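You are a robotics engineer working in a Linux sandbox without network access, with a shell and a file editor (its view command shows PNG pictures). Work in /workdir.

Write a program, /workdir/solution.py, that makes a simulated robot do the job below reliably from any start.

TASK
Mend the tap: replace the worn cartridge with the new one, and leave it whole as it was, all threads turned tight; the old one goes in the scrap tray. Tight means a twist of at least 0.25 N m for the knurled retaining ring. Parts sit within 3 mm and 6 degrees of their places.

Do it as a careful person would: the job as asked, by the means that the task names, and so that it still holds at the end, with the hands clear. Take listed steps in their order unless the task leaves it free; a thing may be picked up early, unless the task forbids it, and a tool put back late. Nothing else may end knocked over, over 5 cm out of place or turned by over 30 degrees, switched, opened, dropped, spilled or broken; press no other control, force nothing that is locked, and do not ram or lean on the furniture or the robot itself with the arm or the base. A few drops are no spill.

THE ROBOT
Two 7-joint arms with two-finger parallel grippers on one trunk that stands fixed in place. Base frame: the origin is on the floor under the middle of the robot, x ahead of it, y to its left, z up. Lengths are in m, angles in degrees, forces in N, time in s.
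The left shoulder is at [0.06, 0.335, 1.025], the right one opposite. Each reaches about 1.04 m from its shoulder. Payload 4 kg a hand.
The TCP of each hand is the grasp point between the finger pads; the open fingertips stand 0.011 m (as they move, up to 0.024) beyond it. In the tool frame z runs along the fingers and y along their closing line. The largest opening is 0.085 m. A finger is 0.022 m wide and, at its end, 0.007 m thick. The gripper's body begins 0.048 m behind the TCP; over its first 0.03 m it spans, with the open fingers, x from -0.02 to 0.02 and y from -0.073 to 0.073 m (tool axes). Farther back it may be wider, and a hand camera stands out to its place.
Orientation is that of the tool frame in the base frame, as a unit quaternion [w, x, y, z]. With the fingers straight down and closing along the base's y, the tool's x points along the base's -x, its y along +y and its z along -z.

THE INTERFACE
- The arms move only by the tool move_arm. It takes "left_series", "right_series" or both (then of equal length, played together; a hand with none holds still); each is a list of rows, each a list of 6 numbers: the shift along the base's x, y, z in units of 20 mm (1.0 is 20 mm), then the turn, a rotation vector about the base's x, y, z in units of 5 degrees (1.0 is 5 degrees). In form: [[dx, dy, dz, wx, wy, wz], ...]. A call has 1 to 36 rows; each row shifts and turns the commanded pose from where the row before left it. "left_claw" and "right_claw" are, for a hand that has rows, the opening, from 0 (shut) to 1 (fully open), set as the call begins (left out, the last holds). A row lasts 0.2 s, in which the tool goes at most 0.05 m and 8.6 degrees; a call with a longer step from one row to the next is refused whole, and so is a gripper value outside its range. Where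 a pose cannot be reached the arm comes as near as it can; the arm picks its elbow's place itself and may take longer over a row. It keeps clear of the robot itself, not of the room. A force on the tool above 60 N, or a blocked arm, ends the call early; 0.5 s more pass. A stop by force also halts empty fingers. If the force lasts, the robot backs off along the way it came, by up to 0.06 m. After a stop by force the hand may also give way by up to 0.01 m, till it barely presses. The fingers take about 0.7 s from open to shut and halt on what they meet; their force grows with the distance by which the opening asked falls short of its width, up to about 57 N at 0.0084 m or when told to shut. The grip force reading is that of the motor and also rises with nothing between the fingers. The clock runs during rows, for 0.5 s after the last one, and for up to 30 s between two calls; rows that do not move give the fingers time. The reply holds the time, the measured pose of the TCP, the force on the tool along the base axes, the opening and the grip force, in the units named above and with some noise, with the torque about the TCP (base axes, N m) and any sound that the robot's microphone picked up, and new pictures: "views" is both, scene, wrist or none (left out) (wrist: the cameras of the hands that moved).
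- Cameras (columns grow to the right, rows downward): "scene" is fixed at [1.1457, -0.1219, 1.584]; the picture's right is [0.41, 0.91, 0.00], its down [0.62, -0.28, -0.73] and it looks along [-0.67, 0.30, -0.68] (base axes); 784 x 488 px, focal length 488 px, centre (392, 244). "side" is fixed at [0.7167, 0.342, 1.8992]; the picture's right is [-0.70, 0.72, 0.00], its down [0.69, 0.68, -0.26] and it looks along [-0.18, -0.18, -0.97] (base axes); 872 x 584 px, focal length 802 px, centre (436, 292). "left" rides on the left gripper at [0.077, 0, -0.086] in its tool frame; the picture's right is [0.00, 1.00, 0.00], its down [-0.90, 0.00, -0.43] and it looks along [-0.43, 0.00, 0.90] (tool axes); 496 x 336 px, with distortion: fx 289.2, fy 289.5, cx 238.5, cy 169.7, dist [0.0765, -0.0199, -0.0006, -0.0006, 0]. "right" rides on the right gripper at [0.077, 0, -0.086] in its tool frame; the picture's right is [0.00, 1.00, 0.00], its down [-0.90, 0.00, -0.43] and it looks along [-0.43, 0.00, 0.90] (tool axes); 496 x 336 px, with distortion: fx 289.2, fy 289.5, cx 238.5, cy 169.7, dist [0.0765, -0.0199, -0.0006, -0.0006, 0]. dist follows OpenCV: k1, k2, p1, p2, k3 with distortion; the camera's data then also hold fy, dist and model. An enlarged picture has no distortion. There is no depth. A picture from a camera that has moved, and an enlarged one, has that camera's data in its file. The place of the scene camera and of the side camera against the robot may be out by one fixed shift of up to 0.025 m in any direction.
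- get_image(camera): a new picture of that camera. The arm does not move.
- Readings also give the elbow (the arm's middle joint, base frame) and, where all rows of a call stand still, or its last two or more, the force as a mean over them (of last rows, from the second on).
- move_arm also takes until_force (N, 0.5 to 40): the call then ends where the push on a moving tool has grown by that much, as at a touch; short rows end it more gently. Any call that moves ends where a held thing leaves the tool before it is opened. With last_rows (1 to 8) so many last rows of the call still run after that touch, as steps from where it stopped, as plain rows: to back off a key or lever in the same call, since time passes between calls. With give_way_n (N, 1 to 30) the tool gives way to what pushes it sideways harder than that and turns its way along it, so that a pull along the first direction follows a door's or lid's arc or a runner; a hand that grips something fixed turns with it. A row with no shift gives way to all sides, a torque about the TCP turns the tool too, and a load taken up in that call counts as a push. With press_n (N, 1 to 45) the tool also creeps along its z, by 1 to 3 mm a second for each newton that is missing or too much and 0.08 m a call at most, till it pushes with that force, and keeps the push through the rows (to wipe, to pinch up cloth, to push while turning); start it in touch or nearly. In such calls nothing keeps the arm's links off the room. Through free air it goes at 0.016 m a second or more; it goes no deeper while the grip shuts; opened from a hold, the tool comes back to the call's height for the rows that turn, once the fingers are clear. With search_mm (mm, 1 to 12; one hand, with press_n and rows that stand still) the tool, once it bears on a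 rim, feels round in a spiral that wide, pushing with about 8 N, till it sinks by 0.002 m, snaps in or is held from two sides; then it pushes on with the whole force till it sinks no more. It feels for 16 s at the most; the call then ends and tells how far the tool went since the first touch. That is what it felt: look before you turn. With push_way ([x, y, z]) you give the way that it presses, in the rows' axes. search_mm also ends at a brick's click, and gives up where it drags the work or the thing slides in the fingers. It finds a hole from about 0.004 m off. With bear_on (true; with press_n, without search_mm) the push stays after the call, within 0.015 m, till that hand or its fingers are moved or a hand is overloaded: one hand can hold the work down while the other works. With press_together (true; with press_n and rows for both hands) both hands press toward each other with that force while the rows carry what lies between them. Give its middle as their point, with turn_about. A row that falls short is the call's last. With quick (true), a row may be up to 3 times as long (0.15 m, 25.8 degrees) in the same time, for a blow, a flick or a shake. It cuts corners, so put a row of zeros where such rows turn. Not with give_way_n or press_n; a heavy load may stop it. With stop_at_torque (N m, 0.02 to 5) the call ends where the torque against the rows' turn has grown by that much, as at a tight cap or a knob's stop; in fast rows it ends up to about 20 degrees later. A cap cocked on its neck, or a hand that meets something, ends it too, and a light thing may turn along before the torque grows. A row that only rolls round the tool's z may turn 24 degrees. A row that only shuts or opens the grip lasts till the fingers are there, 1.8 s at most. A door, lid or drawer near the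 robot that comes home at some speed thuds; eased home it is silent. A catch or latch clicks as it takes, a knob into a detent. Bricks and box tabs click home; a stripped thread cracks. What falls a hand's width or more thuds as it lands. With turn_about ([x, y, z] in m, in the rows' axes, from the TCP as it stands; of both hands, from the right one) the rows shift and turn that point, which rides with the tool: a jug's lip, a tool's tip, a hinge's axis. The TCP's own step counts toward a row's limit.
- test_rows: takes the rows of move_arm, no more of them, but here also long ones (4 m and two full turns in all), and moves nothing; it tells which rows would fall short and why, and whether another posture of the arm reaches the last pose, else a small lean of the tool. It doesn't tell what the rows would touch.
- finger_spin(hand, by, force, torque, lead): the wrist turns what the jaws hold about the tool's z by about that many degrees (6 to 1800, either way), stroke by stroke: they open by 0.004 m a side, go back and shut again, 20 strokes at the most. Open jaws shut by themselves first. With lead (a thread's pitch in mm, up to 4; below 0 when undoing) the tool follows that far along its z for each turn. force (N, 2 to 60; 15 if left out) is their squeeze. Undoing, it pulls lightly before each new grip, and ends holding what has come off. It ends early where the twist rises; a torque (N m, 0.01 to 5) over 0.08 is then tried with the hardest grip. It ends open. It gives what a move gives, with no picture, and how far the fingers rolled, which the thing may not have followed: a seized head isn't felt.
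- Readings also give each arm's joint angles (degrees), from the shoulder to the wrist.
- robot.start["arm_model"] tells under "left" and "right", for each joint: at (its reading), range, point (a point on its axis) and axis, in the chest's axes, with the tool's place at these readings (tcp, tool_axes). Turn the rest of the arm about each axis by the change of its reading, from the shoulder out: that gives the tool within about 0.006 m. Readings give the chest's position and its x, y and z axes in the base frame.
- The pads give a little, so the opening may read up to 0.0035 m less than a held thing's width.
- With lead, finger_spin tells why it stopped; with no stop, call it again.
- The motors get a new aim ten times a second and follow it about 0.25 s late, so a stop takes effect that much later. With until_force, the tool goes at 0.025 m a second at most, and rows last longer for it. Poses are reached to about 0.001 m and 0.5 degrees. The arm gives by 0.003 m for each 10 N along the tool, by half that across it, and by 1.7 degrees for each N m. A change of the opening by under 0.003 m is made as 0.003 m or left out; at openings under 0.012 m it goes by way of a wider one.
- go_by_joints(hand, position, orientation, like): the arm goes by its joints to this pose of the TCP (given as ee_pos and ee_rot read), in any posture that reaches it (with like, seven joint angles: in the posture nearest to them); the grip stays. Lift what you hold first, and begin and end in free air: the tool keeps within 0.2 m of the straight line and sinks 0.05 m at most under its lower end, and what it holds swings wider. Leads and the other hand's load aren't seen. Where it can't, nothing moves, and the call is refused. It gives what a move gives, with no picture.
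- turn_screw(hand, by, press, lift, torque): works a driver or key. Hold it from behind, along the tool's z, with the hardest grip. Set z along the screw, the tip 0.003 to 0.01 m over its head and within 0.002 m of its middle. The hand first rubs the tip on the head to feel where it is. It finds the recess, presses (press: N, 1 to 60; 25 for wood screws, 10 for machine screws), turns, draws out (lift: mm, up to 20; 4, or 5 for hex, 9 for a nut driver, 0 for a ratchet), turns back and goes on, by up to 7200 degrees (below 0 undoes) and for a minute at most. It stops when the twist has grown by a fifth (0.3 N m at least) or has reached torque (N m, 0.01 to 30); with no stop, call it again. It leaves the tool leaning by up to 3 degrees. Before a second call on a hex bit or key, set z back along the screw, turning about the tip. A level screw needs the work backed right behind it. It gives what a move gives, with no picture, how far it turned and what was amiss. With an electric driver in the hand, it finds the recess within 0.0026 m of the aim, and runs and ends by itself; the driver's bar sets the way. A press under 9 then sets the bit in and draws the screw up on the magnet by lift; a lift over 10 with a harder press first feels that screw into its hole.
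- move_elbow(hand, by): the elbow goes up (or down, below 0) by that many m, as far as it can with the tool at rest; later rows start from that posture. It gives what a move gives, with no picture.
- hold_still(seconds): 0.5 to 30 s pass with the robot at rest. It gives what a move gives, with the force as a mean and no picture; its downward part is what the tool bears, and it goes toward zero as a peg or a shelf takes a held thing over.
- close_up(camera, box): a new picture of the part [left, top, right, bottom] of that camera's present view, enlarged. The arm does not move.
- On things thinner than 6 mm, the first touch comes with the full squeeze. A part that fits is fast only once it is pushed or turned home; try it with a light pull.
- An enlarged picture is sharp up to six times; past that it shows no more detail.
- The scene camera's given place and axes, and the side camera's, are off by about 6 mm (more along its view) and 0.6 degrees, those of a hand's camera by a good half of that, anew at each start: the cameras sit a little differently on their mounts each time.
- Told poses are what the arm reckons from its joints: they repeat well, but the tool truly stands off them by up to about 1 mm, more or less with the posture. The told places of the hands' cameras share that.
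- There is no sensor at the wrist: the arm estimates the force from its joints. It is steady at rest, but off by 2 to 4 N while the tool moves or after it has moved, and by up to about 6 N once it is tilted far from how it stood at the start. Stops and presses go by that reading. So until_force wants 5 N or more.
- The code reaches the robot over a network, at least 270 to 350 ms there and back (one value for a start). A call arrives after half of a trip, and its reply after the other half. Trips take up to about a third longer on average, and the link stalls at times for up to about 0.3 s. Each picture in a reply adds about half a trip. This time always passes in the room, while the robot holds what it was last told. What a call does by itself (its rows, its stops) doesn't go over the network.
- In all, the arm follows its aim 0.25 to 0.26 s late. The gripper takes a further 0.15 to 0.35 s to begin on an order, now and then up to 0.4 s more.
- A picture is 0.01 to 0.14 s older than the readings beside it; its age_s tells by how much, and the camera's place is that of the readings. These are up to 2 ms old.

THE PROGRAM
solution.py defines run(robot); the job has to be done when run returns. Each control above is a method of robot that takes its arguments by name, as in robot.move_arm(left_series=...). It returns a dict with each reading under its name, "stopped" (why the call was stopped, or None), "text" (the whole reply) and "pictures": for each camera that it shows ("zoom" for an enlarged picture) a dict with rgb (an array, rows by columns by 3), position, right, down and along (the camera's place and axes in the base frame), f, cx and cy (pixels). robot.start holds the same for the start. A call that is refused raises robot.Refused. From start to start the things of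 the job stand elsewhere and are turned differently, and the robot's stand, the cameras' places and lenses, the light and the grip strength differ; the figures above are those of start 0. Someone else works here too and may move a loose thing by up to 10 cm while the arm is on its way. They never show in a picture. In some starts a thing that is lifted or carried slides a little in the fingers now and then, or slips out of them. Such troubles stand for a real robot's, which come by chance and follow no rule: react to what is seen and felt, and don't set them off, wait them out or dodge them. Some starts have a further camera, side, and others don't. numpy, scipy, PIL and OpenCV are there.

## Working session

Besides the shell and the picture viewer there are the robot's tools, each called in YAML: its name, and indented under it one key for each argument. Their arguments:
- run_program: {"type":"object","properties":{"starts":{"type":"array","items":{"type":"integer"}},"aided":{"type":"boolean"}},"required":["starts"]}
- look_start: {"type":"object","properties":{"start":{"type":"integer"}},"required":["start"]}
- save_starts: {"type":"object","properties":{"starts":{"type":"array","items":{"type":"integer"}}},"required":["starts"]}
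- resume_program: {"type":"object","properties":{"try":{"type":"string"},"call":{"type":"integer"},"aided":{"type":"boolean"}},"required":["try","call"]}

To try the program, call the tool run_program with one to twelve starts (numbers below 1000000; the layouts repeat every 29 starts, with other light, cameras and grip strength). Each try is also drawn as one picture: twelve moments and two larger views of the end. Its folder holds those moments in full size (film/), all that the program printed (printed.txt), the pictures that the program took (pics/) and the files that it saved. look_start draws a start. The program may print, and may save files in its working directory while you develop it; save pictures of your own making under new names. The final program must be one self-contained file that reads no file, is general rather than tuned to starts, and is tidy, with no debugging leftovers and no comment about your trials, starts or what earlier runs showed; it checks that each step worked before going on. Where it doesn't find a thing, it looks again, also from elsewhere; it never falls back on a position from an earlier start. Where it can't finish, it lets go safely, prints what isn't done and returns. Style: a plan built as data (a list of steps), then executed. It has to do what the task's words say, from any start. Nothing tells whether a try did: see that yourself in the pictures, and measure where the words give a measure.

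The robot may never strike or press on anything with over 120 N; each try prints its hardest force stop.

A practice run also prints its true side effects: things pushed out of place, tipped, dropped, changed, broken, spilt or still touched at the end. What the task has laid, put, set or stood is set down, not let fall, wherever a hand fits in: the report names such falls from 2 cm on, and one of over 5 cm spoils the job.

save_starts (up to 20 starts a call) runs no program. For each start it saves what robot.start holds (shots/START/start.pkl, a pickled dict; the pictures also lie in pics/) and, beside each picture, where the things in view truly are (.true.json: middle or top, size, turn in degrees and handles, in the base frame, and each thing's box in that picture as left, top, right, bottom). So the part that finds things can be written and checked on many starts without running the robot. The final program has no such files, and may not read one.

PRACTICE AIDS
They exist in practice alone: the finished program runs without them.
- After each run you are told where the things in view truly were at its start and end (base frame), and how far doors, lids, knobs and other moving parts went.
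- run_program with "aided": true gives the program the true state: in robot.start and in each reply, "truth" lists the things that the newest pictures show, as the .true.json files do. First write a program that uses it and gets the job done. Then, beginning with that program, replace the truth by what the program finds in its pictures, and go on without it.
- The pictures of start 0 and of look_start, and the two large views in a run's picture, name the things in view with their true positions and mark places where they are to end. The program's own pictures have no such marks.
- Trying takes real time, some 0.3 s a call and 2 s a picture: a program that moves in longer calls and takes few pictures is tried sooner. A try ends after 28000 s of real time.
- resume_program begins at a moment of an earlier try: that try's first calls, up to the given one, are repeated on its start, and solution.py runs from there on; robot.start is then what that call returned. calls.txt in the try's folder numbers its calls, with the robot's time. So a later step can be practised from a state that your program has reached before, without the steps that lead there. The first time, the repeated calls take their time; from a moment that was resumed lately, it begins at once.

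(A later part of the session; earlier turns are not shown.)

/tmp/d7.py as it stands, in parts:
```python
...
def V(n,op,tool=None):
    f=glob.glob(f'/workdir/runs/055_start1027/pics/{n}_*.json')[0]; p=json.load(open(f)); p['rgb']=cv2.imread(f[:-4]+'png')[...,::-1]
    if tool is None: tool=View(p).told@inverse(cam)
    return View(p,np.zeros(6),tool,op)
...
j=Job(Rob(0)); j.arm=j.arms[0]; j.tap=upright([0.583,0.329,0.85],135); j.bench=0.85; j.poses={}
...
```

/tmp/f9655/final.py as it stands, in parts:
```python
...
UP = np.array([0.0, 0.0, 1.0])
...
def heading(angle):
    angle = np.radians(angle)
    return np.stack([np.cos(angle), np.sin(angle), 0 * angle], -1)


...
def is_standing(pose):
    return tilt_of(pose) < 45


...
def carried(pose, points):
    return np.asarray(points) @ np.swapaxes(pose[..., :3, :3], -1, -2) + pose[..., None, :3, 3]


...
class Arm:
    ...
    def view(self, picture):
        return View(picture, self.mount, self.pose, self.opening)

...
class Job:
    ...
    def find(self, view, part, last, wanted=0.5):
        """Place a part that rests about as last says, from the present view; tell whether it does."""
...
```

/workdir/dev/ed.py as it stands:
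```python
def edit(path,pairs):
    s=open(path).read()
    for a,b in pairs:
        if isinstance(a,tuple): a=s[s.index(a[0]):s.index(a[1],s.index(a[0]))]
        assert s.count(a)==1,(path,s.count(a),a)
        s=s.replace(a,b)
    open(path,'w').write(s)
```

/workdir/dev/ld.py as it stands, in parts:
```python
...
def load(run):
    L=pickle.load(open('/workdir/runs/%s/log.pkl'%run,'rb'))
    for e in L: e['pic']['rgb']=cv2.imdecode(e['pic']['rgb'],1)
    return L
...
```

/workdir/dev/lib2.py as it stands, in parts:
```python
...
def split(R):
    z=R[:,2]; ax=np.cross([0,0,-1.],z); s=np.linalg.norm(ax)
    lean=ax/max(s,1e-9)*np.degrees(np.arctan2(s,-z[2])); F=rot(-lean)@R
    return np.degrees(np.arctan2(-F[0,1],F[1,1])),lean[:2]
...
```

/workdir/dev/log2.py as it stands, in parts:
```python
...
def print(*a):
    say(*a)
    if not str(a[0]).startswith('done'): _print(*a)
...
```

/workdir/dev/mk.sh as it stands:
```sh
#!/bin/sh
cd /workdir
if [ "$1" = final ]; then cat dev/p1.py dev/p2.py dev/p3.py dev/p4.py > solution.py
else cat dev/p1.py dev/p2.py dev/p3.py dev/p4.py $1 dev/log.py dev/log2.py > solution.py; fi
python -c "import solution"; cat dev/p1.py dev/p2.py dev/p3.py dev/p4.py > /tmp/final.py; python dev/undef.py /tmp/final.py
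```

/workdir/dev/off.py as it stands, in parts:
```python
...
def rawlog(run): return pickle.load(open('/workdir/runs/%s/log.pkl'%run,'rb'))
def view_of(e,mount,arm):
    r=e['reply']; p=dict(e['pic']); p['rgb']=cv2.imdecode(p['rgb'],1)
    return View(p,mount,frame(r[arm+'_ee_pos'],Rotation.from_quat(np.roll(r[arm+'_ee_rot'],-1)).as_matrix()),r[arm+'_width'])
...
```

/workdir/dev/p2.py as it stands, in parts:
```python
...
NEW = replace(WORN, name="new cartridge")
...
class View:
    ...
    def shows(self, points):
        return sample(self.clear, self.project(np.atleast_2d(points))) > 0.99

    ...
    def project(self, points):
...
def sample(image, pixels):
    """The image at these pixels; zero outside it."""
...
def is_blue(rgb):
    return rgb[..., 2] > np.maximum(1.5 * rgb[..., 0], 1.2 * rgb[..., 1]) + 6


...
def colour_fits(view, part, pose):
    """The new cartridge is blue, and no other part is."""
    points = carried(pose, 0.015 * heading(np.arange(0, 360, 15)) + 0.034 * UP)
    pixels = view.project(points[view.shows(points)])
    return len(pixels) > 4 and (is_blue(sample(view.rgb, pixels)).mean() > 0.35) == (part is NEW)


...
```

```bash
cd /workdir; grep -n "def is_blue" -A5 dev/p2.py; cat >> /tmp/d7.py <<'E'
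def share(view,pose,h):
    pts=carried(pose,0.015*heading(np.arange(0,360,15))+h*UP); px=view.project(pts[view.shows(pts)])
    return round(float(is_blue(sample(view.rgb,px)).mean()),2) if len(px)>4 else None
for n in (248,254,258,265,316,322,326):
    v=V(n,0.046); c=V(n+1,0.046,v.tool); F.colour_fits=lambda *a:True; j.find(v,NEW,pose,0.3); print(n,[share(c,j.poses[NEW],h) for h in (0.034,0.02)])
import collections; D=collections.defaultdict(list)
for f in sorted(glob.glob('/workdir/runs/0[3-5]*/searches.pkl')):
    run=f.split('/')[3]
    try: S=pickle.load(open(f,'rb')); L=rawlog(run)
    except Exception: continue
    for s in S:
        sc,pose=s['result']
        if sc<0.5 or is_standing(pose): continue
        for i in (1,3,5):
            try: c=view_of(L[s['pic']+i],s['mount'],s['arm'])
            except Exception: continue
            r=[share(c,pose,h) for h in (0.034,0.02)]
            if None not in r: D[s['part']].append(r)
for k,v in D.items():
    v=np.array(v); print(k,len(v),'old',np.sort(v[:,0])[:6] if k[0]=='n' else np.sort(v[:,0])[-6:],'new',np.sort(v[:,1])[:6] if k[0]=='n' else np.sort(v[:,1])[-6:])
E
timeout 560 python3 /tmp/d7.py | tail -11
```

```text
379:def is_blue(rgb):
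380-    return rgb[..., 2] > np.maximum(1.5 * rgb[..., 0], 1.2 * rgb[..., 1]) + 6
381-
382-
383-def patches(view, colour, centre, half, shorter, longer, step=0.002):
384-    """Poses of the patches of a colour, level with centre, whose sides lie within the given ranges."""
248 [0.38, 1.0]
254 [0.83, 1.0]
258 [0.33, 1.0]
265 [0.83, 1.0]
316 [0.33, 1.0]
322 [0.79, 1.0]
326 [1.0, 1.0]
worn cartridge 24 old [0. 0. 0. 0. 0. 0.] new [0. 0. 0. 0. 0. 0.]
new cartridge 84 old [0. 0. 0. 0. 0. 0.] new [0. 0. 0. 0. 0. 0.]
handle 162 old [0. 0. 0. 0. 0. 0.] new [0.   0.   0.   0.   0.   0.04]
ring 45 old [0. 0. 0. 0. 0. 0.] new [0.   0.   0.   0.   0.12 0.17]
```

```bash
cd /workdir; cat >> /tmp/d7.py <<'E'
v=np.array(D['new cartridge']); print('pass old/new',(v>0.35).mean(0).round(2)); print('old only',v[(v[:,0]>0.35)&(v[:,1]<=0.35)].tolist(),'new only',v[(v[:,1]>0.35)&(v[:,0]<=0.35)].tolist()); print(np.percentile(v,[10,25,50,75],axis=0).T)
E
timeout 560 python3 /tmp/d7.py | tail -4
```

```text
pass old/new [0.85 0.86]
old only [] new only [[0.21, 0.38]]
[[0.   0.88 1.   1.  ]
 [0.   0.88 1.   1.  ]]
```

```bash
cd /workdir/dev && cp p2.py old/p2_g.py && python3 - <<'E'
from ed import edit
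edit('p2.py',[('''    """The new cartridge is blue, and no other part is."""
    points = carried(pose, 0.015 * heading(np.arange(0, 360, 15)) + 0.034 * UP)
''','''    """The new cartridge is blue, and no other part is: on its shoulder if it stands, else on its body."""
    points = carried(pose, 0.015 * heading(np.arange(0, 360, 15)) + (0.034 if is_standing(pose) else 0.02) * UP)
''')])
E
cd /workdir; sh dev/mk.sh final | tail -3; diff solution.py dev/old/final_055.py; cp solution.py dev/old/final_056.py
```

```text
unused globals ['run']
unused methods []
long lines []
535,536c535,536
<     """The new cartridge is blue, and no other part is: on its shoulder if it stands, else on its body."""
<     points = carried(pose, 0.015 * heading(np.arange(0, 360, 15)) + (0.034 if is_standing(pose) else 0.02) * UP)
---
>     """The new cartridge is blue, and no other part is."""
>     points = carried(pose, 0.015 * heading(np.arange(0, 360, 15)) + 0.034 * UP)
```

run_program:
  starts: [3000,3003,3005,3008,3010,3013,3015,3018,3020,3023,3025,3028]

```text
start 3000: the program ran to its end; ended at 633 s after 285 calls; force stops 0; side effects: none; picture: runs/056_start3000/film.png
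truly, at the start (base frame, m): new cartridge middle [0.529, -0.45, 0.885], turned 68.0 degrees; knurled retaining ring middle [0.595, -0.23, 0.962], turned -90.0 degrees; mixer handle middle [0.595, -0.209, 0.991], turned -90.0 degrees; mixer tap scrap top [0.649, -0.511, 0.854], turned -160.0 degrees; scrap tray middle [0.649, -0.511, 0.864], turned -160.0 degrees; mixer tap middle [0.58, -0.179, 0.912], turned -90.0 degrees; water hammer damper middle [0.54, 0.205, 0.896], turned -90.0 degrees
truly, at the end (base frame, m): new cartridge middle [0.595, -0.23, 0.963], turned 93.0 degrees; knurled retaining ring middle [0.596, -0.23, 0.962], turned -93.0 degrees; mixer handle middle [0.595, -0.209, 0.991], turned -88.0 degrees; worn cartridge middle [0.651, -0.508, 0.89], turned -118.0 degrees; mixer tap scrap top [0.649, -0.511, 0.854], turned -160.0 degrees
truly, parts that move: handles drawer slides from 0 (shut) to 359 (open) mm: 0 at the start, 0 to 0 on the way, 0 at the end; vice jaw slides from 0 (shut) to 60 (open) mm: 30 at the start, 30 to 30 on the way, 30 at the end; appliance test button slides from 0 (shut) to 4 (open) mm: -0 at the start, -0 to -0 on the way, -0 at the end; vice handle turns from 0 (shut) to 3600 (open) degrees: 1800 at the start, 1800 to 1800 on the way, 1800 at the end; wedges drawer slides from 0 (shut) to 133 (open) mm: 0 at the start, 0 to 0 on the way, 0 at the end; spares drawer slides from 0 (shut) to 133 (open) mm: 0 at the start, 0 to 0 on the way, 0 at the end; heat gun switch turns from 0 (shut) to 24 (open) degrees: -0 at the start, -0 to -0 on the way, -0 at the end; odds drawer slides from 0 (shut) to 133 (open) mm: 0 at the start, 0 to 0 on the way, 0 at the end
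done: find the tap
done: measure the tap
done: find the new cartridge and the scrap tray
done: pull the handle off
done: unscrew the ring
done: put the worn cartridge in the scrap tray
done: put the new cartridge in
done: set the ring on
done: screw the ring down
the ring holds a twist of 0.51 N m
done: tighten the ring
done: set the handle on
done: press the handle home
done: take the hands clear

start 3003: the program ran to its end; ended at 783 s after 355 calls; force stops 0; side effects: none; picture: runs/056_start3003/film.png
truly, at the start (base frame, m): new cartridge middle [0.56, -0.002, 0.885], turned 27.0 degrees; knurled retaining ring middle [0.612, 0.124, 0.962], turned -135.0 degrees; mixer handle middle [0.626, 0.139, 0.991], turned -135.0 degrees; mixer tap scrap top [0.417, -0.065, 0.854], turned -170.0 degrees; scrap tray middle [0.417, -0.065, 0.864], turned -170.0 degrees; vice jaw middle [0.529, -0.277, 0.931], slid to 0.03 (shut 0.0, open 0.06); vice handle middle [0.471, -0.335, 0.925], turned to 1800.0 degrees (shut 0.0, open 3600.0); mixer tap middle [0.637, 0.171, 0.912], turned -135.0 degrees; flat pencil middle [0.673, -0.007, 0.853], turned -127.0 degrees
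truly, at the end (base frame, m): new cartridge middle [0.61, 0.123, 0.963], turned 37.0 degrees; knurled retaining ring middle [0.61, 0.124, 0.962], turned -122.0 degrees; mixer handle middle [0.625, 0.139, 0.991], turned -135.0 degrees; worn cartridge middle [0.42, -0.062, 0.89], turned -162.0 degrees; mixer tap scrap top [0.417, -0.065, 0.854], turned -170.0 degrees; vice handle middle [0.471, -0.335, 0.925], turned to 1800.0 degrees (shut 0.0, open 3600.0); vice jaw middle [0.529, -0.277, 0.931], slid to 0.03 (shut 0.0, open 0.06)
truly, parts that move: vice jaw slides from 0 (shut) to 60 (open) mm: 30 at the start, 30 to 30 on the way, 30 at the end; vice handle turns from 0 (shut) to 3600 (open) degrees: 1800 at the start, 1800 to 1800 on the way, 1800 at the end; handles drawer slides from 0 (shut) to 359 (open) mm: 0 at the start, 0 to 0 on the way, 0 at the end; appliance tester switch turns from 0 (shut) to 24 (open) degrees: -0 at the start, -0 to -0 on the way, -0 at the end; heat gun switch turns from 0 (shut) to 24 (open) degrees: -0 at the start, -0 to -0 on the way, -0 at the end; abrasives drawer slides from 0 (shut) to 359 (open) mm: 0 at the start, 0 to 0 on the way, 0 at the end
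done: find the tap
done: measure the tap
done: find the new cartridge and the scrap tray
done: pull the handle off
done: unscrew the ring
done: put the worn cartridge in the scrap tray
done: put the new cartridge in
set the ring on: the ring is no longer where it was seen
done: set the ring on
done: screw the ring down
the ring holds a twist of 0.52 N m
done: tighten the ring
done: set the handle on
done: press the handle home
done: take the hands clear

start 3005: the program ran to its end; ended at 1252 s after 533 calls; force stops 0; side effects: none; picture: runs/056_start3005/film.png
truly, at the start (base frame, m): new cartridge middle [0.471, -0.06, 0.885], turned -63.0 degrees; knurled retaining ring middle [0.545, 0.22, 0.962], turned -90.0 degrees; mixer handle middle [0.545, 0.241, 0.991], turned -90.0 degrees; mixer tap scrap top [0.54, 0.049, 0.854], turned 1.0 degrees; scrap tray middle [0.54, 0.049, 0.864], turned 1.0 degrees; mixer tap middle [0.53, 0.271, 0.912], turned -90.0 degrees
truly, at the end (base frame, m): new cartridge middle [0.539, 0.217, 0.963], turned 44.0 degrees; knurled retaining ring middle [0.539, 0.217, 0.962], turned -79.0 degrees; mixer handle middle [0.54, 0.238, 0.991], turned -94.0 degrees; worn cartridge middle [0.542, 0.051, 0.89], turned -107.0 degrees; mixer tap scrap top [0.54, 0.049, 0.854], turned 1.0 degrees; water hammer damper middle [0.498, 0.681, 0.896], turned -69.0 degrees
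truly, parts that move: handles drawer slides from 0 (shut) to 359 (open) mm: 0 at the start, 0 to 0 on the way, 0 at the end; appliance tester switch turns from 0 (shut) to 24 (open) degrees: -0 at the start, -0 to -0 on the way, -0 at the end; vice jaw slides from 0 (shut) to 60 (open) mm: 30 at the start, 30 to 30 on the way, 30 at the end; appliance test button slides from 0 (shut) to 4 (open) mm: -0 at the start, -0 to -0 on the way, -0 at the end; vice handle turns from 0 (shut) to 3600 (open) degrees: 1800 at the start, 1800 to 1800 on the way, 1800 at the end; heat gun switch turns from 0 (shut) to 24 (open) degrees: -0 at the start, -0 to -0 on the way, -0 at the end; abrasives drawer slides from 0 (shut) to 359 (open) mm: 0 at the start, 0 to 0 on the way, 0 at the end
done: find the tap
done: measure the tap
done: find the new cartridge and the scrap tray
done: pull the handle off
done: unscrew the ring
done: put the worn cartridge in the scrap tray
done: put the new cartridge in
set the ring on: the ring does not go down into its place
set the ring on: it slipped out of the fingers
done: set the ring on
done: screw the ring down
the ring holds a twist of 0.54 N m
done: tighten the ring
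set the handle on: it slipped out of the fingers
done: set the handle on
done: press the handle home
done: take the hands clear

start 3008: the program ran to its end; ended at 626 s after 284 calls; force stops 0; side effects: none; picture: runs/056_start3008/film.png
truly, at the start (base frame, m): new cartridge middle [0.435, -0.004, 0.885], turned -68.0 degrees; knurled retaining ring middle [0.545, 0.12, 0.962], turned -90.0 degrees; mixer handle middle [0.545, 0.141, 0.991], turned -90.0 degrees; mixer tap scrap top [0.542, -0.069, 0.854], turned -101.0 degrees; mixer tap middle [0.53, 0.171, 0.912], turned -90.0 degrees; scrap tray middle [0.542, -0.069, 0.864], turned -101.0 degrees; spotlight with spliced lead middle [0.701, 0.269, 0.88], turned -86.0 degrees; flat pencil middle [0.681, 0.071, 0.853], turned -82.0 degrees; water hammer damper middle [0.49, 0.555, 0.896], turned -90.0 degrees
truly, at the end (base frame, m): new cartridge middle [0.546, 0.12, 0.963], turned -50.0 degrees; knurled retaining ring middle [0.545, 0.12, 0.962], turned -123.0 degrees; mixer handle middle [0.545, 0.141, 0.991], turned -90.0 degrees; worn cartridge middle [0.544, -0.065, 0.89], turned -106.0 degrees; mixer tap scrap top [0.542, -0.069, 0.854], turned -101.0 degrees; water hammer damper middle [0.49, 0.555, 0.896], turned -90.0 degrees; damper holder middle [0.49, 0.555, 0.858], turned -90.0 degrees; green handwheel middle [0.485, 0.628, 0.861], turned -90.0 degrees
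truly, parts that move: handles drawer slides from 0 (shut) to 359 (open) mm: 0 at the start, 0 to 0 on the way, 0 at the end; vice jaw slides from 0 (shut) to 60 (open) mm: 30 at the start, 30 to 30 on the way, 30 at the end; appliance tester switch turns from 0 (shut) to 24 (open) degrees: -0 at the start, -0 to -0 on the way, -0 at the end; vice handle turns from 0 (shut) to 3600 (open) degrees: 1800 at the start, 1800 to 1800 on the way, 1800 at the end; appliance test button slides from 0 (shut) to 4 (open) mm: -0 at the start, -0 to -0 on the way, -0 at the end; heat gun switch turns from 0 (shut) to 24 (open) degrees: -0 at the start, -0 to -0 on the way, -0 at the end; abrasives drawer slides from 0 (shut) to 359 (open) mm: 0 at the start, 0 to 0 on the way, 0 at the end
done: find the tap
done: measure the tap
done: find the new cartridge and the scrap tray
done: pull the handle off
done: unscrew the ring
done: put the worn cartridge in the scrap tray
done: put the new cartridge in
done: set the ring on
done: screw the ring down
the ring holds a twist of 0.56 N m
done: tighten the ring
done: set the handle on
done: press the handle home
done: take the hands clear

start 3010: the program ran to its end; ended at 705 s after 318 calls; force stops 0; side effects: none; picture: runs/056_start3010/film.png
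truly, at the start (base frame, m): new cartridge middle [0.427, 0.075, 0.885], turned 92.0 degrees; knurled retaining ring middle [0.545, 0.22, 0.962], turned -90.0 degrees; mixer handle middle [0.545, 0.241, 0.991], turned -90.0 degrees; mixer tap scrap top [0.581, -0.017, 0.854], turned -121.0 degrees; mixer tap middle [0.53, 0.271, 0.912], turned -90.0 degrees; scrap tray middle [0.581, -0.017, 0.864], turned -121.0 degrees
truly, at the end (base frame, m): new cartridge middle [0.545, 0.22, 0.963], turned 115.0 degrees; knurled retaining ring middle [0.545, 0.22, 0.962], turned 113.0 degrees; mixer handle middle [0.545, 0.241, 0.991], turned -89.0 degrees; worn cartridge middle [0.584, -0.015, 0.89], turned -110.0 degrees; mixer tap scrap top [0.581, -0.017, 0.854], turned -121.0 degrees; water hammer damper middle [0.49, 0.655, 0.896], turned -90.0 degrees
truly, parts that move: handles drawer slides from 0 (shut) to 359 (open) mm: 0 at the start, 0 to 0 on the way, 0 at the end; appliance tester switch turns from 0 (shut) to 24 (open) degrees: -0 at the start, -0 to -0 on the way, -0 at the end; vice jaw slides from 0 (shut) to 60 (open) mm: 30 at the start, 30 to 30 on the way, 30 at the end; appliance test button slides from 0 (shut) to 4 (open) mm: -0 at the start, -0 to -0 on the way, -0 at the end; vice handle turns from 0 (shut) to 3600 (open) degrees: 1800 at the start, 1800 to 1800 on the way, 1800 at the end; heat gun switch turns from 0 (shut) to 24 (open) degrees: -0 at the start, -0 to -0 on the way, -0 at the end; abrasives drawer slides from 0 (shut) to 359 (open) mm: 0 at the start, 0 to 0 on the way, 0 at the end
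done: find the tap
done: measure the tap
done: find the new cartridge and the scrap tray
done: pull the handle off
unscrew the ring: it slipped out of the fingers
done: unscrew the ring
done: put the worn cartridge in the scrap tray
done: put the new cartridge in
done: set the ring on
done: screw the ring down
the ring holds a twist of 0.49 N m
done: tighten the ring
done: set the handle on
done: press the handle home
done: take the hands clear

start 3013: the program ran to its end; ended at 654 s after 288 calls; force stops 0; side effects: none; picture: runs/056_start3013/film.png
truly, at the start (base frame, m): new cartridge middle [0.707, 0.125, 0.885], turned 147.0 degrees; knurled retaining ring middle [0.654, 0.258, 0.962], turned -45.0 degrees; mixer handle middle [0.639, 0.273, 0.991], turned -45.0 degrees; mixer tap scrap top [0.849, 0.069, 0.854], turned -26.0 degrees; water hammer damper middle [0.308, 0.527, 0.896], turned -45.0 degrees; damper holder middle [0.308, 0.527, 0.858], turned -45.0 degrees; mixer tap middle [0.607, 0.284, 0.912], turned -45.0 degrees; stop end middle [0.357, 0.612, 0.866], turned -45.0 degrees; spotlight with spliced lead middle [0.658, 0.474, 0.88], turned -41.0 degrees; green handwheel middle [0.252, 0.575, 0.861], turned -45.0 degrees; appliance valve middle [0.308, 0.65, 0.881], turned -20.0 degrees
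truly, at the end (base frame, m): new cartridge middle [0.654, 0.258, 0.963], turned 157.0 degrees; knurled retaining ring middle [0.654, 0.258, 0.962], turned -23.0 degrees; mixer handle middle [0.639, 0.273, 0.991], turned -44.0 degrees; worn cartridge middle [0.854, 0.072, 0.89], turned -53.0 degrees; mixer tap scrap top [0.849, 0.069, 0.854], turned -26.0 degrees; water hammer damper middle [0.308, 0.527, 0.896], turned -45.0 degrees; damper holder middle [0.308, 0.527, 0.858], turned -45.0 degrees; green handwheel middle [0.252, 0.575, 0.861], turned -45.0 degrees; appliance valve middle [0.308, 0.65, 0.881], turned -20.0 degrees; stop end middle [0.357, 0.612, 0.866], turned -45.0 degrees; yellow handwheel middle [0.159, 0.668, 0.861], turned -45.0 degrees; appliance valve middle [0.222, 0.736, 0.881], turned -35.0 degrees
truly, parts that move: handles drawer slides from 0 (shut) to 359 (open) mm: 0 at the start, 0 to 0 on the way, 0 at the end; appliance tester switch turns from 0 (shut) to 24 (open) degrees: -0 at the start, -0 to -0 on the way, -0 at the end; vice jaw slides from 0 (shut) to 60 (open) mm: 30 at the start, 30 to 30 on the way, 30 at the end; vice handle turns from 0 (shut) to 3600 (open) degrees: 1800 at the start, 1800 to 1800 on the way, 1800 at the end; appliance test button slides from 0 (shut) to 4 (open) mm: -0 at the start, -0 to -0 on the way, -0 at the end; heat gun switch turns from 0 (shut) to 24 (open) degrees: -0 at the start, -0 to -0 on the way, -0 at the end; abrasives drawer slides from 0 (shut) to 359 (open) mm: 0 at the start, 0 to 0 on the way, 0 at the end
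done: find the tap
done: measure the tap
done: find the new cartridge and the scrap tray
done: pull the handle off
done: unscrew the ring
done: put the worn cartridge in the scrap tray
done: put the new cartridge in
done: set the ring on
done: screw the ring down
the ring holds a twist of 0.53 N m
done: tighten the ring
done: set the handle on
done: press the handle home
done: take the hands clear

start 3015: the program ran to its end; ended at 696 s after 321 calls; force stops 0; side effects: none; picture: runs/056_start3015/film.png
truly, at the start (base frame, m): new cartridge middle [0.58, -0.507, 0.885], turned 171.0 degrees; knurled retaining ring middle [0.645, -0.38, 0.962], turned -90.0 degrees; mixer handle middle [0.645, -0.359, 0.991], turned -90.0 degrees; mixer tap scrap top [0.637, -0.624, 0.854], turned -87.0 degrees; water hammer damper middle [0.59, 0.055, 0.896], turned -90.0 degrees; damper holder middle [0.59, 0.055, 0.858], turned -90.0 degrees; green handwheel middle [0.585, 0.128, 0.861], turned -90.0 degrees; stop end middle [0.685, 0.08, 0.866], turned -90.0 degrees; mixer tap middle [0.63, -0.329, 0.912], turned -90.0 degrees; appliance valve middle [0.678, 0.142, 0.881], turned -65.0 degrees; scrap tray middle [0.637, -0.624, 0.864], turned -87.0 degrees; yellow handwheel middle [0.585, 0.26, 0.861], turned -90.0 degrees
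truly, at the end (base frame, m): new cartridge middle [0.646, -0.38, 0.963], turned 161.0 degrees; knurled retaining ring middle [0.645, -0.38, 0.962], turned -95.0 degrees; mixer handle middle [0.645, -0.359, 0.991], turned -89.0 degrees; worn cartridge middle [0.639, -0.623, 0.89], turned -111.0 degrees; mixer tap scrap top [0.637, -0.624, 0.854], turned -87.0 degrees
truly, parts that move: handles drawer slides from 0 (shut) to 359 (open) mm: 0 at the start, 0 to 0 on the way, 0 at the end; vice jaw slides from 0 (shut) to 60 (open) mm: 30 at the start, 30 to 30 on the way, 30 at the end; appliance tester switch turns from 0 (shut) to 24 (open) degrees: -0 at the start, -0 to -0 on the way, -0 at the end; appliance test button slides from 0 (shut) to 4 (open) mm: -0 at the start, -0 to -0 on the way, -0 at the end; vice handle turns from 0 (shut) to 3600 (open) degrees: 1800 at the start, 1800 to 1800 on the way, 1800 at the end; heat gun switch turns from 0 (shut) to 24 (open) degrees: -0 at the start, -0 to -0 on the way, -0 at the end; abrasives drawer slides from 0 (shut) to 359 (open) mm: 0 at the start, 0 to 0 on the way, 0 at the end
done: find the tap
done: measure the tap
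done: find the new cartridge and the scrap tray
done: pull the handle off
done: unscrew the ring
done: put the worn cartridge in the scrap tray
done: put the new cartridge in
set the ring on: it slipped out of the fingers
done: set the ring on
done: screw the ring down
the ring holds a twist of 0.56 N m
done: tighten the ring
done: set the handle on
done: press the handle home
done: take the hands clear

start 3018: the program ran to its end; ended at 662 s after 297 calls; force stops 0; side effects: none; picture: runs/056_start3018/film.png
truly, at the start (base frame, m): new cartridge middle [0.347, -0.186, 0.885], turned -13.0 degrees; knurled retaining ring middle [0.541, -0.088, 0.962], turned -135.0 degrees; mixer handle middle [0.556, -0.073, 0.991], turned -135.0 degrees; mixer tap scrap top [0.39, -0.299, 0.854], turned -134.0 degrees; scrap tray middle [0.39, -0.299, 0.864], turned -134.0 degrees; vice jaw middle [0.459, -0.489, 0.931], slid to 0.03 (shut 0.0, open 0.06); vice handle middle [0.4, -0.547, 0.925], turned to 1800.0 degrees (shut 0.0, open 3600.0); mixer tap middle [0.567, -0.041, 0.912], turned -135.0 degrees; flat pencil middle [0.603, -0.219, 0.853], turned -127.0 degrees; 13 amp plug fuse middle [0.665, -0.297, 0.853], turned -115.0 degrees
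truly, at the end (base frame, m): new cartridge middle [0.541, -0.088, 0.963], turned -13.0 degrees; knurled retaining ring middle [0.541, -0.088, 0.962], turned -122.0 degrees; mixer handle middle [0.556, -0.073, 0.991], turned -134.0 degrees; worn cartridge middle [0.389, -0.297, 0.89], turned -156.0 degrees; mixer tap scrap top [0.39, -0.299, 0.854], turned -134.0 degrees; vice handle middle [0.4, -0.547, 0.925], turned to 1800.0 degrees (shut 0.0, open 3600.0); vice jaw middle [0.459, -0.489, 0.931], slid to 0.03 (shut 0.0, open 0.06); scrap tray middle [0.39, -0.299, 0.864], turned -134.0 degrees
truly, parts that move: vice jaw slides from 0 (shut) to 60 (open) mm: 30 at the start, 30 to 30 on the way, 30 at the end; vice handle turns from 0 (shut) to 3600 (open) degrees: 1800 at the start, 1800 to 1800 on the way, 1800 at the end; handles drawer slides from 0 (shut) to 359 (open) mm: 0 at the start, 0 to 0 on the way, 0 at the end; appliance tester switch turns from 0 (shut) to 24 (open) degrees: -0 at the start, -0 to -0 on the way, -0 at the end; appliance test button slides from 0 (shut) to 4 (open) mm: -0 at the start, -0 to -0 on the way, -0 at the end; spares drawer slides from 0 (shut) to 133 (open) mm: 0 at the start, 0 to 0 on the way, 0 at the end; heat gun switch turns from 0 (shut) to 24 (open) degrees: -0 at the start, -0 to -0 on the way, -0 at the end; abrasives drawer slides from 0 (shut) to 359 (open) mm: 0 at the start, 0 to 0 on the way, 0 at the end
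done: find the tap
done: measure the tap
done: find the new cartridge and the scrap tray
done: pull the handle off
done: unscrew the ring
done: put the worn cartridge in the scrap tray
done: put the new cartridge in
done: set the ring on
done: screw the ring down
the ring holds a twist of 0.51 N m
done: tighten the ring
done: set the handle on
done: press the handle home
done: take the hands clear

start 3020: the program ran to its end; ended at 2877 s after 1012 calls; force stops 0; side effects: mixer tap new on the floor; picture: runs/056_start3020/film.png
truly, at the start (base frame, m): new cartridge middle [0.352, -0.096, 0.885], turned -146.0 degrees; knurled retaining ring middle [0.612, 0.053, 0.962], turned -135.0 degrees; mixer handle middle [0.626, 0.068, 0.991], turned -135.0 degrees; mixer tap scrap top [0.471, -0.112, 0.854], turned -140.0 degrees; vice jaw middle [0.53, -0.347, 0.931], slid to 0.03 (shut 0.0, open 0.06); scrap tray middle [0.471, -0.112, 0.864], turned -140.0 degrees; vice handle middle [0.471, -0.406, 0.925], turned to 1800.0 degrees (shut 0.0, open 3600.0); mixer tap middle [0.637, 0.1, 0.912], turned -135.0 degrees; flat pencil middle [0.673, -0.078, 0.853], turned -127.0 degrees; 13 amp plug fuse middle [0.735, -0.155, 0.853], turned -115.0 degrees
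truly, at the end (base frame, m): new cartridge middle [0.331, -0.453, 0.018], turned 38.0 degrees; knurled retaining ring middle [0.592, -0.095, 0.86], turned -124.0 degrees; mixer handle middle [0.773, 0.253, 0.867], turned 155.0 degrees; worn cartridge middle [0.473, -0.11, 0.889], turned -154.0 degrees; mixer tap scrap top [0.471, -0.111, 0.854], turned -140.0 degrees; vice handle middle [0.471, -0.406, 0.925], turned to 1800.0 degrees (shut 0.0, open 3600.0); vice jaw middle [0.53, -0.347, 0.931], slid to 0.03 (shut 0.0, open 0.06)
truly, parts that move: vice jaw slides from 0 (shut) to 60 (open) mm: 30 at the start, 30 to 30 on the way, 30 at the end; vice handle turns from 0 (shut) to 3600 (open) degrees: 1800 at the start, 1800 to 1800 on the way, 1800 at the end; handles drawer slides from 0 (shut) to 359 (open) mm: 0 at the start, 0 to 0 on the way, 0 at the end; appliance tester switch turns from 0 (shut) to 24 (open) degrees: -0 at the start, -0 to -0 on the way, -0 at the end; appliance test button slides from 0 (shut) to 4 (open) mm: -0 at the start, -0 to -0 on the way, -0 at the end; abrasives drawer slides from 0 (shut) to 359 (open) mm: 0 at the start, 0 to 0 on the way, 0 at the end
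done: find the tap
done: measure the tap
done: find the new cartridge and the scrap tray
done: pull the handle off
done: unscrew the ring
done: put the worn cartridge in the scrap tray
put the new cartridge in: it slipped out of the fingers
put the new cartridge in: the new cartridge is not to be seen
put the new cartridge in: the new cartridge is not to be seen
put the new cartridge in: the new cartridge is not to be seen
put the new cartridge in: the new cartridge is not to be seen
put the new cartridge in: the new cartridge is not to be seen
put the new cartridge in: the new cartridge is not to be seen
put the new cartridge in: the new cartridge is not to be seen
put the new cartridge in: the new cartridge is not to be seen
put the new cartridge in: the new cartridge is not to be seen
put the new cartridge in: the new cartridge is not to be seen
put the new cartridge in: the new cartridge is not to be seen
not done: put the new cartridge in; set the ring on; screw the ring down; tighten the ring; set the handle on; press the handle home; take the hands clear

start 3023: the program ran to its end; ended at 754 s after 340 calls; force stops 0; side effects: none; picture: runs/056_start3023/film.png
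truly, at the start (base frame, m): new cartridge middle [0.466, 0.052, 0.885], turned -52.0 degrees; knurled retaining ring middle [0.612, 0.124, 0.962], turned -135.0 degrees; mixer handle middle [0.626, 0.139, 0.991], turned -135.0 degrees; mixer tap scrap top [0.402, -0.032, 0.854], turned -141.0 degrees; scrap tray middle [0.402, -0.032, 0.864], turned -141.0 degrees; vice jaw middle [0.53, -0.277, 0.931], slid to 0.03 (shut 0.0, open 0.06); vice handle middle [0.471, -0.335, 0.925], turned to 1800.0 degrees (shut 0.0, open 3600.0); mixer tap middle [0.637, 0.171, 0.912], turned -135.0 degrees
truly, at the end (base frame, m): new cartridge middle [0.612, 0.124, 0.963], turned -97.0 degrees; knurled retaining ring middle [0.612, 0.124, 0.962], turned 171.0 degrees; mixer handle middle [0.627, 0.138, 0.991], turned -136.0 degrees; worn cartridge middle [0.403, -0.029, 0.89], turned -160.0 degrees; mixer tap scrap top [0.402, -0.032, 0.854], turned -141.0 degrees; vice handle middle [0.471, -0.335, 0.925], turned to 1800.0 degrees (shut 0.0, open 3600.0); vice jaw middle [0.53, -0.277, 0.931], slid to 0.03 (shut 0.0, open 0.06)
truly, parts that move: vice jaw slides from 0 (shut) to 60 (open) mm: 30 at the start, 30 to 30 on the way, 30 at the end; vice handle turns from 0 (shut) to 3600 (open) degrees: 1800 at the start, 1800 to 1800 on the way, 1800 at the end; handles drawer slides from 0 (shut) to 359 (open) mm: 0 at the start, 0 to 0 on the way, 0 at the end; appliance tester switch turns from 0 (shut) to 24 (open) degrees: -0 at the start, -0 to -0 on the way, -0 at the end; appliance test button slides from 0 (shut) to 4 (open) mm: -0 at the start, -0 to -0 on the way, -0 at the end; spares drawer slides from 0 (shut) to 133 (open) mm: 0 at the start, 0 to 0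 on the way, 0 at the end; abrasives drawer slides from 0 (shut) to 359 (open) mm: 0 at the start, 0 to 0 on the way, 0 at the end
done: find the tap
done: measure the tap
done: find the new cartridge and the scrap tray
done: pull the handle off
done: unscrew the ring
done: put the worn cartridge in the scrap tray
done: put the new cartridge in
set the ring on: the ring is no longer where it was seen
done: set the ring on
done: screw the ring down
the ring holds a twist of 0.56 N m
done: tighten the ring
done: set the handle on
done: press the handle home
done: take the hands clear

start 3025: the program ran to its end; ended at 985 s after 446 calls; force stops 0; side effects: none; picture: runs/056_start3025/film.png
truly, at the start (base frame, m): new cartridge middle [0.636, -0.357, 0.885], turned -103.0 degrees; knurled retaining ring middle [0.645, -0.23, 0.962], turned -90.0 degrees; mixer handle middle [0.645, -0.209, 0.991], turned -90.0 degrees; mixer tap scrap top [0.643, -0.497, 0.854], turned -83.0 degrees; water hammer damper middle [0.59, 0.205, 0.896], turned -90.0 degrees; damper holder middle [0.59, 0.205, 0.858], turned -90.0 degrees; green handwheel middle [0.585, 0.278, 0.861], turned -90.0 degrees; mixer tap middle [0.63, -0.179, 0.912], turned -90.0 degrees; stop end middle [0.685, 0.23, 0.866], turned -90.0 degrees; scrap tray middle [0.643, -0.497, 0.864], turned -83.0 degrees; spotlight with spliced lead middle [0.801, -0.081, 0.88], turned -86.0 degrees; appliance valve middle [0.678, 0.291, 0.881], turned -65.0 degrees
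truly, at the end (base frame, m): new cartridge middle [0.645, -0.23, 0.963], turned -111.0 degrees; knurled retaining ring middle [0.645, -0.23, 0.962], turned -91.0 degrees; mixer handle middle [0.645, -0.209, 0.991], turned -90.0 degrees; worn cartridge middle [0.646, -0.494, 0.89], turned -115.0 degrees; mixer tap scrap top [0.643, -0.497, 0.854], turned -83.0 degrees
truly, parts that move: handles drawer slides from 0 (shut) to 359 (open) mm: 0 at the start, 0 to 0 on the way, 0 at the end; vice jaw slides from 0 (shut) to 60 (open) mm: 30 at the start, 30 to 30 on the way, 30 at the end; appliance tester switch turns from 0 (shut) to 24 (open) degrees: -0 at the start, -0 to -0 on the way, -0 at the end; appliance test button slides from 0 (shut) to 4 (open) mm: -0 at the start, -0 to -0 on the way, -0 at the end; vice handle turns from 0 (shut) to 3600 (open) degrees: 1800 at the start, 1800 to 1800 on the way, 1800 at the end; heat gun switch turns from 0 (shut) to 24 (open) degrees: -0 at the start, -0 to -0 on the way, -0 at the end; abrasives drawer slides from 0 (shut) to 359 (open) mm: 0 at the start, 0 to 0 on the way, 0 at the end
done: find the tap
done: measure the tap
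done: find the new cartridge and the scrap tray
done: pull the handle off
done: unscrew the ring
done: put the worn cartridge in the scrap tray
done: put the new cartridge in
done: set the ring on
done: screw the ring down
the ring holds a twist of 0.51 N m
done: tighten the ring
set the handle on: it slipped out of the fingers
set the handle on: it slipped out of the fingers
done: set the handle on
done: press the handle home
done: take the hands clear

start 3028: the program ran to its end; ended at 776 s after 356 calls; force stops 0; side effects: none; picture: runs/056_start3028/film.png
truly, at the start (base frame, m): new cartridge middle [0.683, 0.076, 0.885], turned -4.0 degrees; knurled retaining ring middle [0.583, 0.329, 0.962], turned -45.0 degrees; mixer handle middle [0.569, 0.344, 0.991], turned -45.0 degrees; mixer tap scrap top [0.803, 0.17, 0.854], turned -68.0 degrees; water hammer damper middle [0.237, 0.598, 0.896], turned -45.0 degrees; mixer tap middle [0.537, 0.354, 0.912], turned -45.0 degrees; damper holder middle [0.237, 0.598, 0.858], turned -45.0 degrees; spotlight with spliced lead middle [0.588, 0.545, 0.88], turned -41.0 degrees; stop end middle [0.286, 0.682, 0.866], turned -45.0 degrees; appliance valve middle [0.238, 0.721, 0.881], turned -20.0 degrees
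truly, at the end (base frame, m): new cartridge middle [0.583, 0.329, 0.963], turned 77.0 degrees; knurled retaining ring middle [0.583, 0.329, 0.962], turned -107.0 degrees; mixer handle middle [0.568, 0.344, 0.991], turned -45.0 degrees; worn cartridge middle [0.806, 0.171, 0.89], turned -57.0 degrees; mixer tap scrap top [0.803, 0.17, 0.854], turned -68.0 degrees; water hammer damper middle [0.237, 0.598, 0.896], turned -45.0 degrees; damper holder middle [0.237, 0.598, 0.858], turned -45.0 degrees; stop end middle [0.286, 0.682, 0.866], turned -45.0 degrees; green handwheel middle [0.182, 0.646, 0.861], turned -45.0 degrees; appliance valve middle [0.238, 0.721, 0.881], turned -20.0 degrees; spotlight with spliced lead middle [0.588, 0.545, 0.88], turned -41.0 degrees
truly, parts that move: handles drawer slides from 0 (shut) to 359 (open) mm: 0 at the start, 0 to 0 on the way, 0 at the end; appliance tester switch turns from 0 (shut) to 24 (open) degrees: -0 at the start, -0 to -0 on the way, -0 at the end; vice jaw slides from 0 (shut) to 60 (open) mm: 30 at the start, 30 to 30 on the way, 30 at the end; vice handle turns from 0 (shut) to 3600 (open) degrees: 1800 at the start, 1800 to 1800 on the way, 1800 at the end; appliance test button slides from 0 (shut) to 4 (open) mm: -0 at the start, -0 to -0 on the way, -0 at the end; heat gun switch turns from 0 (shut) to 24 (open) degrees: -0 at the start, -0 to -0 on the way, -0 at the end; abrasives drawer slides from 0 (shut) to 359 (open) mm: 0 at the start, 0 to 0 on the way, 0 at the end
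done: find the tap
done: measure the tap
done: find the new cartridge and the scrap tray
done: pull the handle off
done: unscrew the ring
done: put the worn cartridge in the scrap tray
done: put the new cartridge in
set the ring on: the ring is no longer where it was seen
done: set the ring on
done: screw the ring down
the ring holds a twist of 0.49 N m
done: tighten the ring
done: set the handle on
done: press the handle home
done: take the hands clear
```

```bash
cd /workdir; cmp solution.py dev/old/final_056.py && echo "solution.py is the clean final build"; for s in 3005 3020; do ls runs/056_start$s/pics | grep png | sed 's/.png//; s/_left//; s/_right//; s/_zoom/z/' | sort -n | awk -v a=$([ $s = 3005 ] && echo 600 || echo 235) '$1+0>165 && $1+0<a' | tr '\n' ' '; echo; done
```

```text
solution.py is the clean final build
174 176 177z 181 182z 192 193z 200 201z 204 205z 208 209z 219 220z 230 233 244 245z 248 249z 259 261 263 265 267 270 272 274 276 278 280 283 284z 286 287z 289 290z 293 294z 304 305z 313 314z 316 317z 331 332z 348 350z 352 353z 357 358z 367 369 372 374 376 378 380 382 384 386 389 392 393z 395 396z 398 399z 401 402z 404 405z 407 408z 412 413z 415 416z 418 419z 422 423z 425 426z 428 429z 432 433z 435 436z 438 439z 442 443z 445 446z 449 450z 453 454z 456 457z 459 460z 462 463z 465 466z 468 469z 474 475z 483 492 493z 496 497z 506 515 516z 519 520z 527 538 539z 542 543z 552 553z 561 562z 564 565z 584 585z 
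166 176 178 179z 183 184z 195 197 199 201 204 207 209 211 213 216 218 220 222 223z 227 228z 230 231z 234 
```

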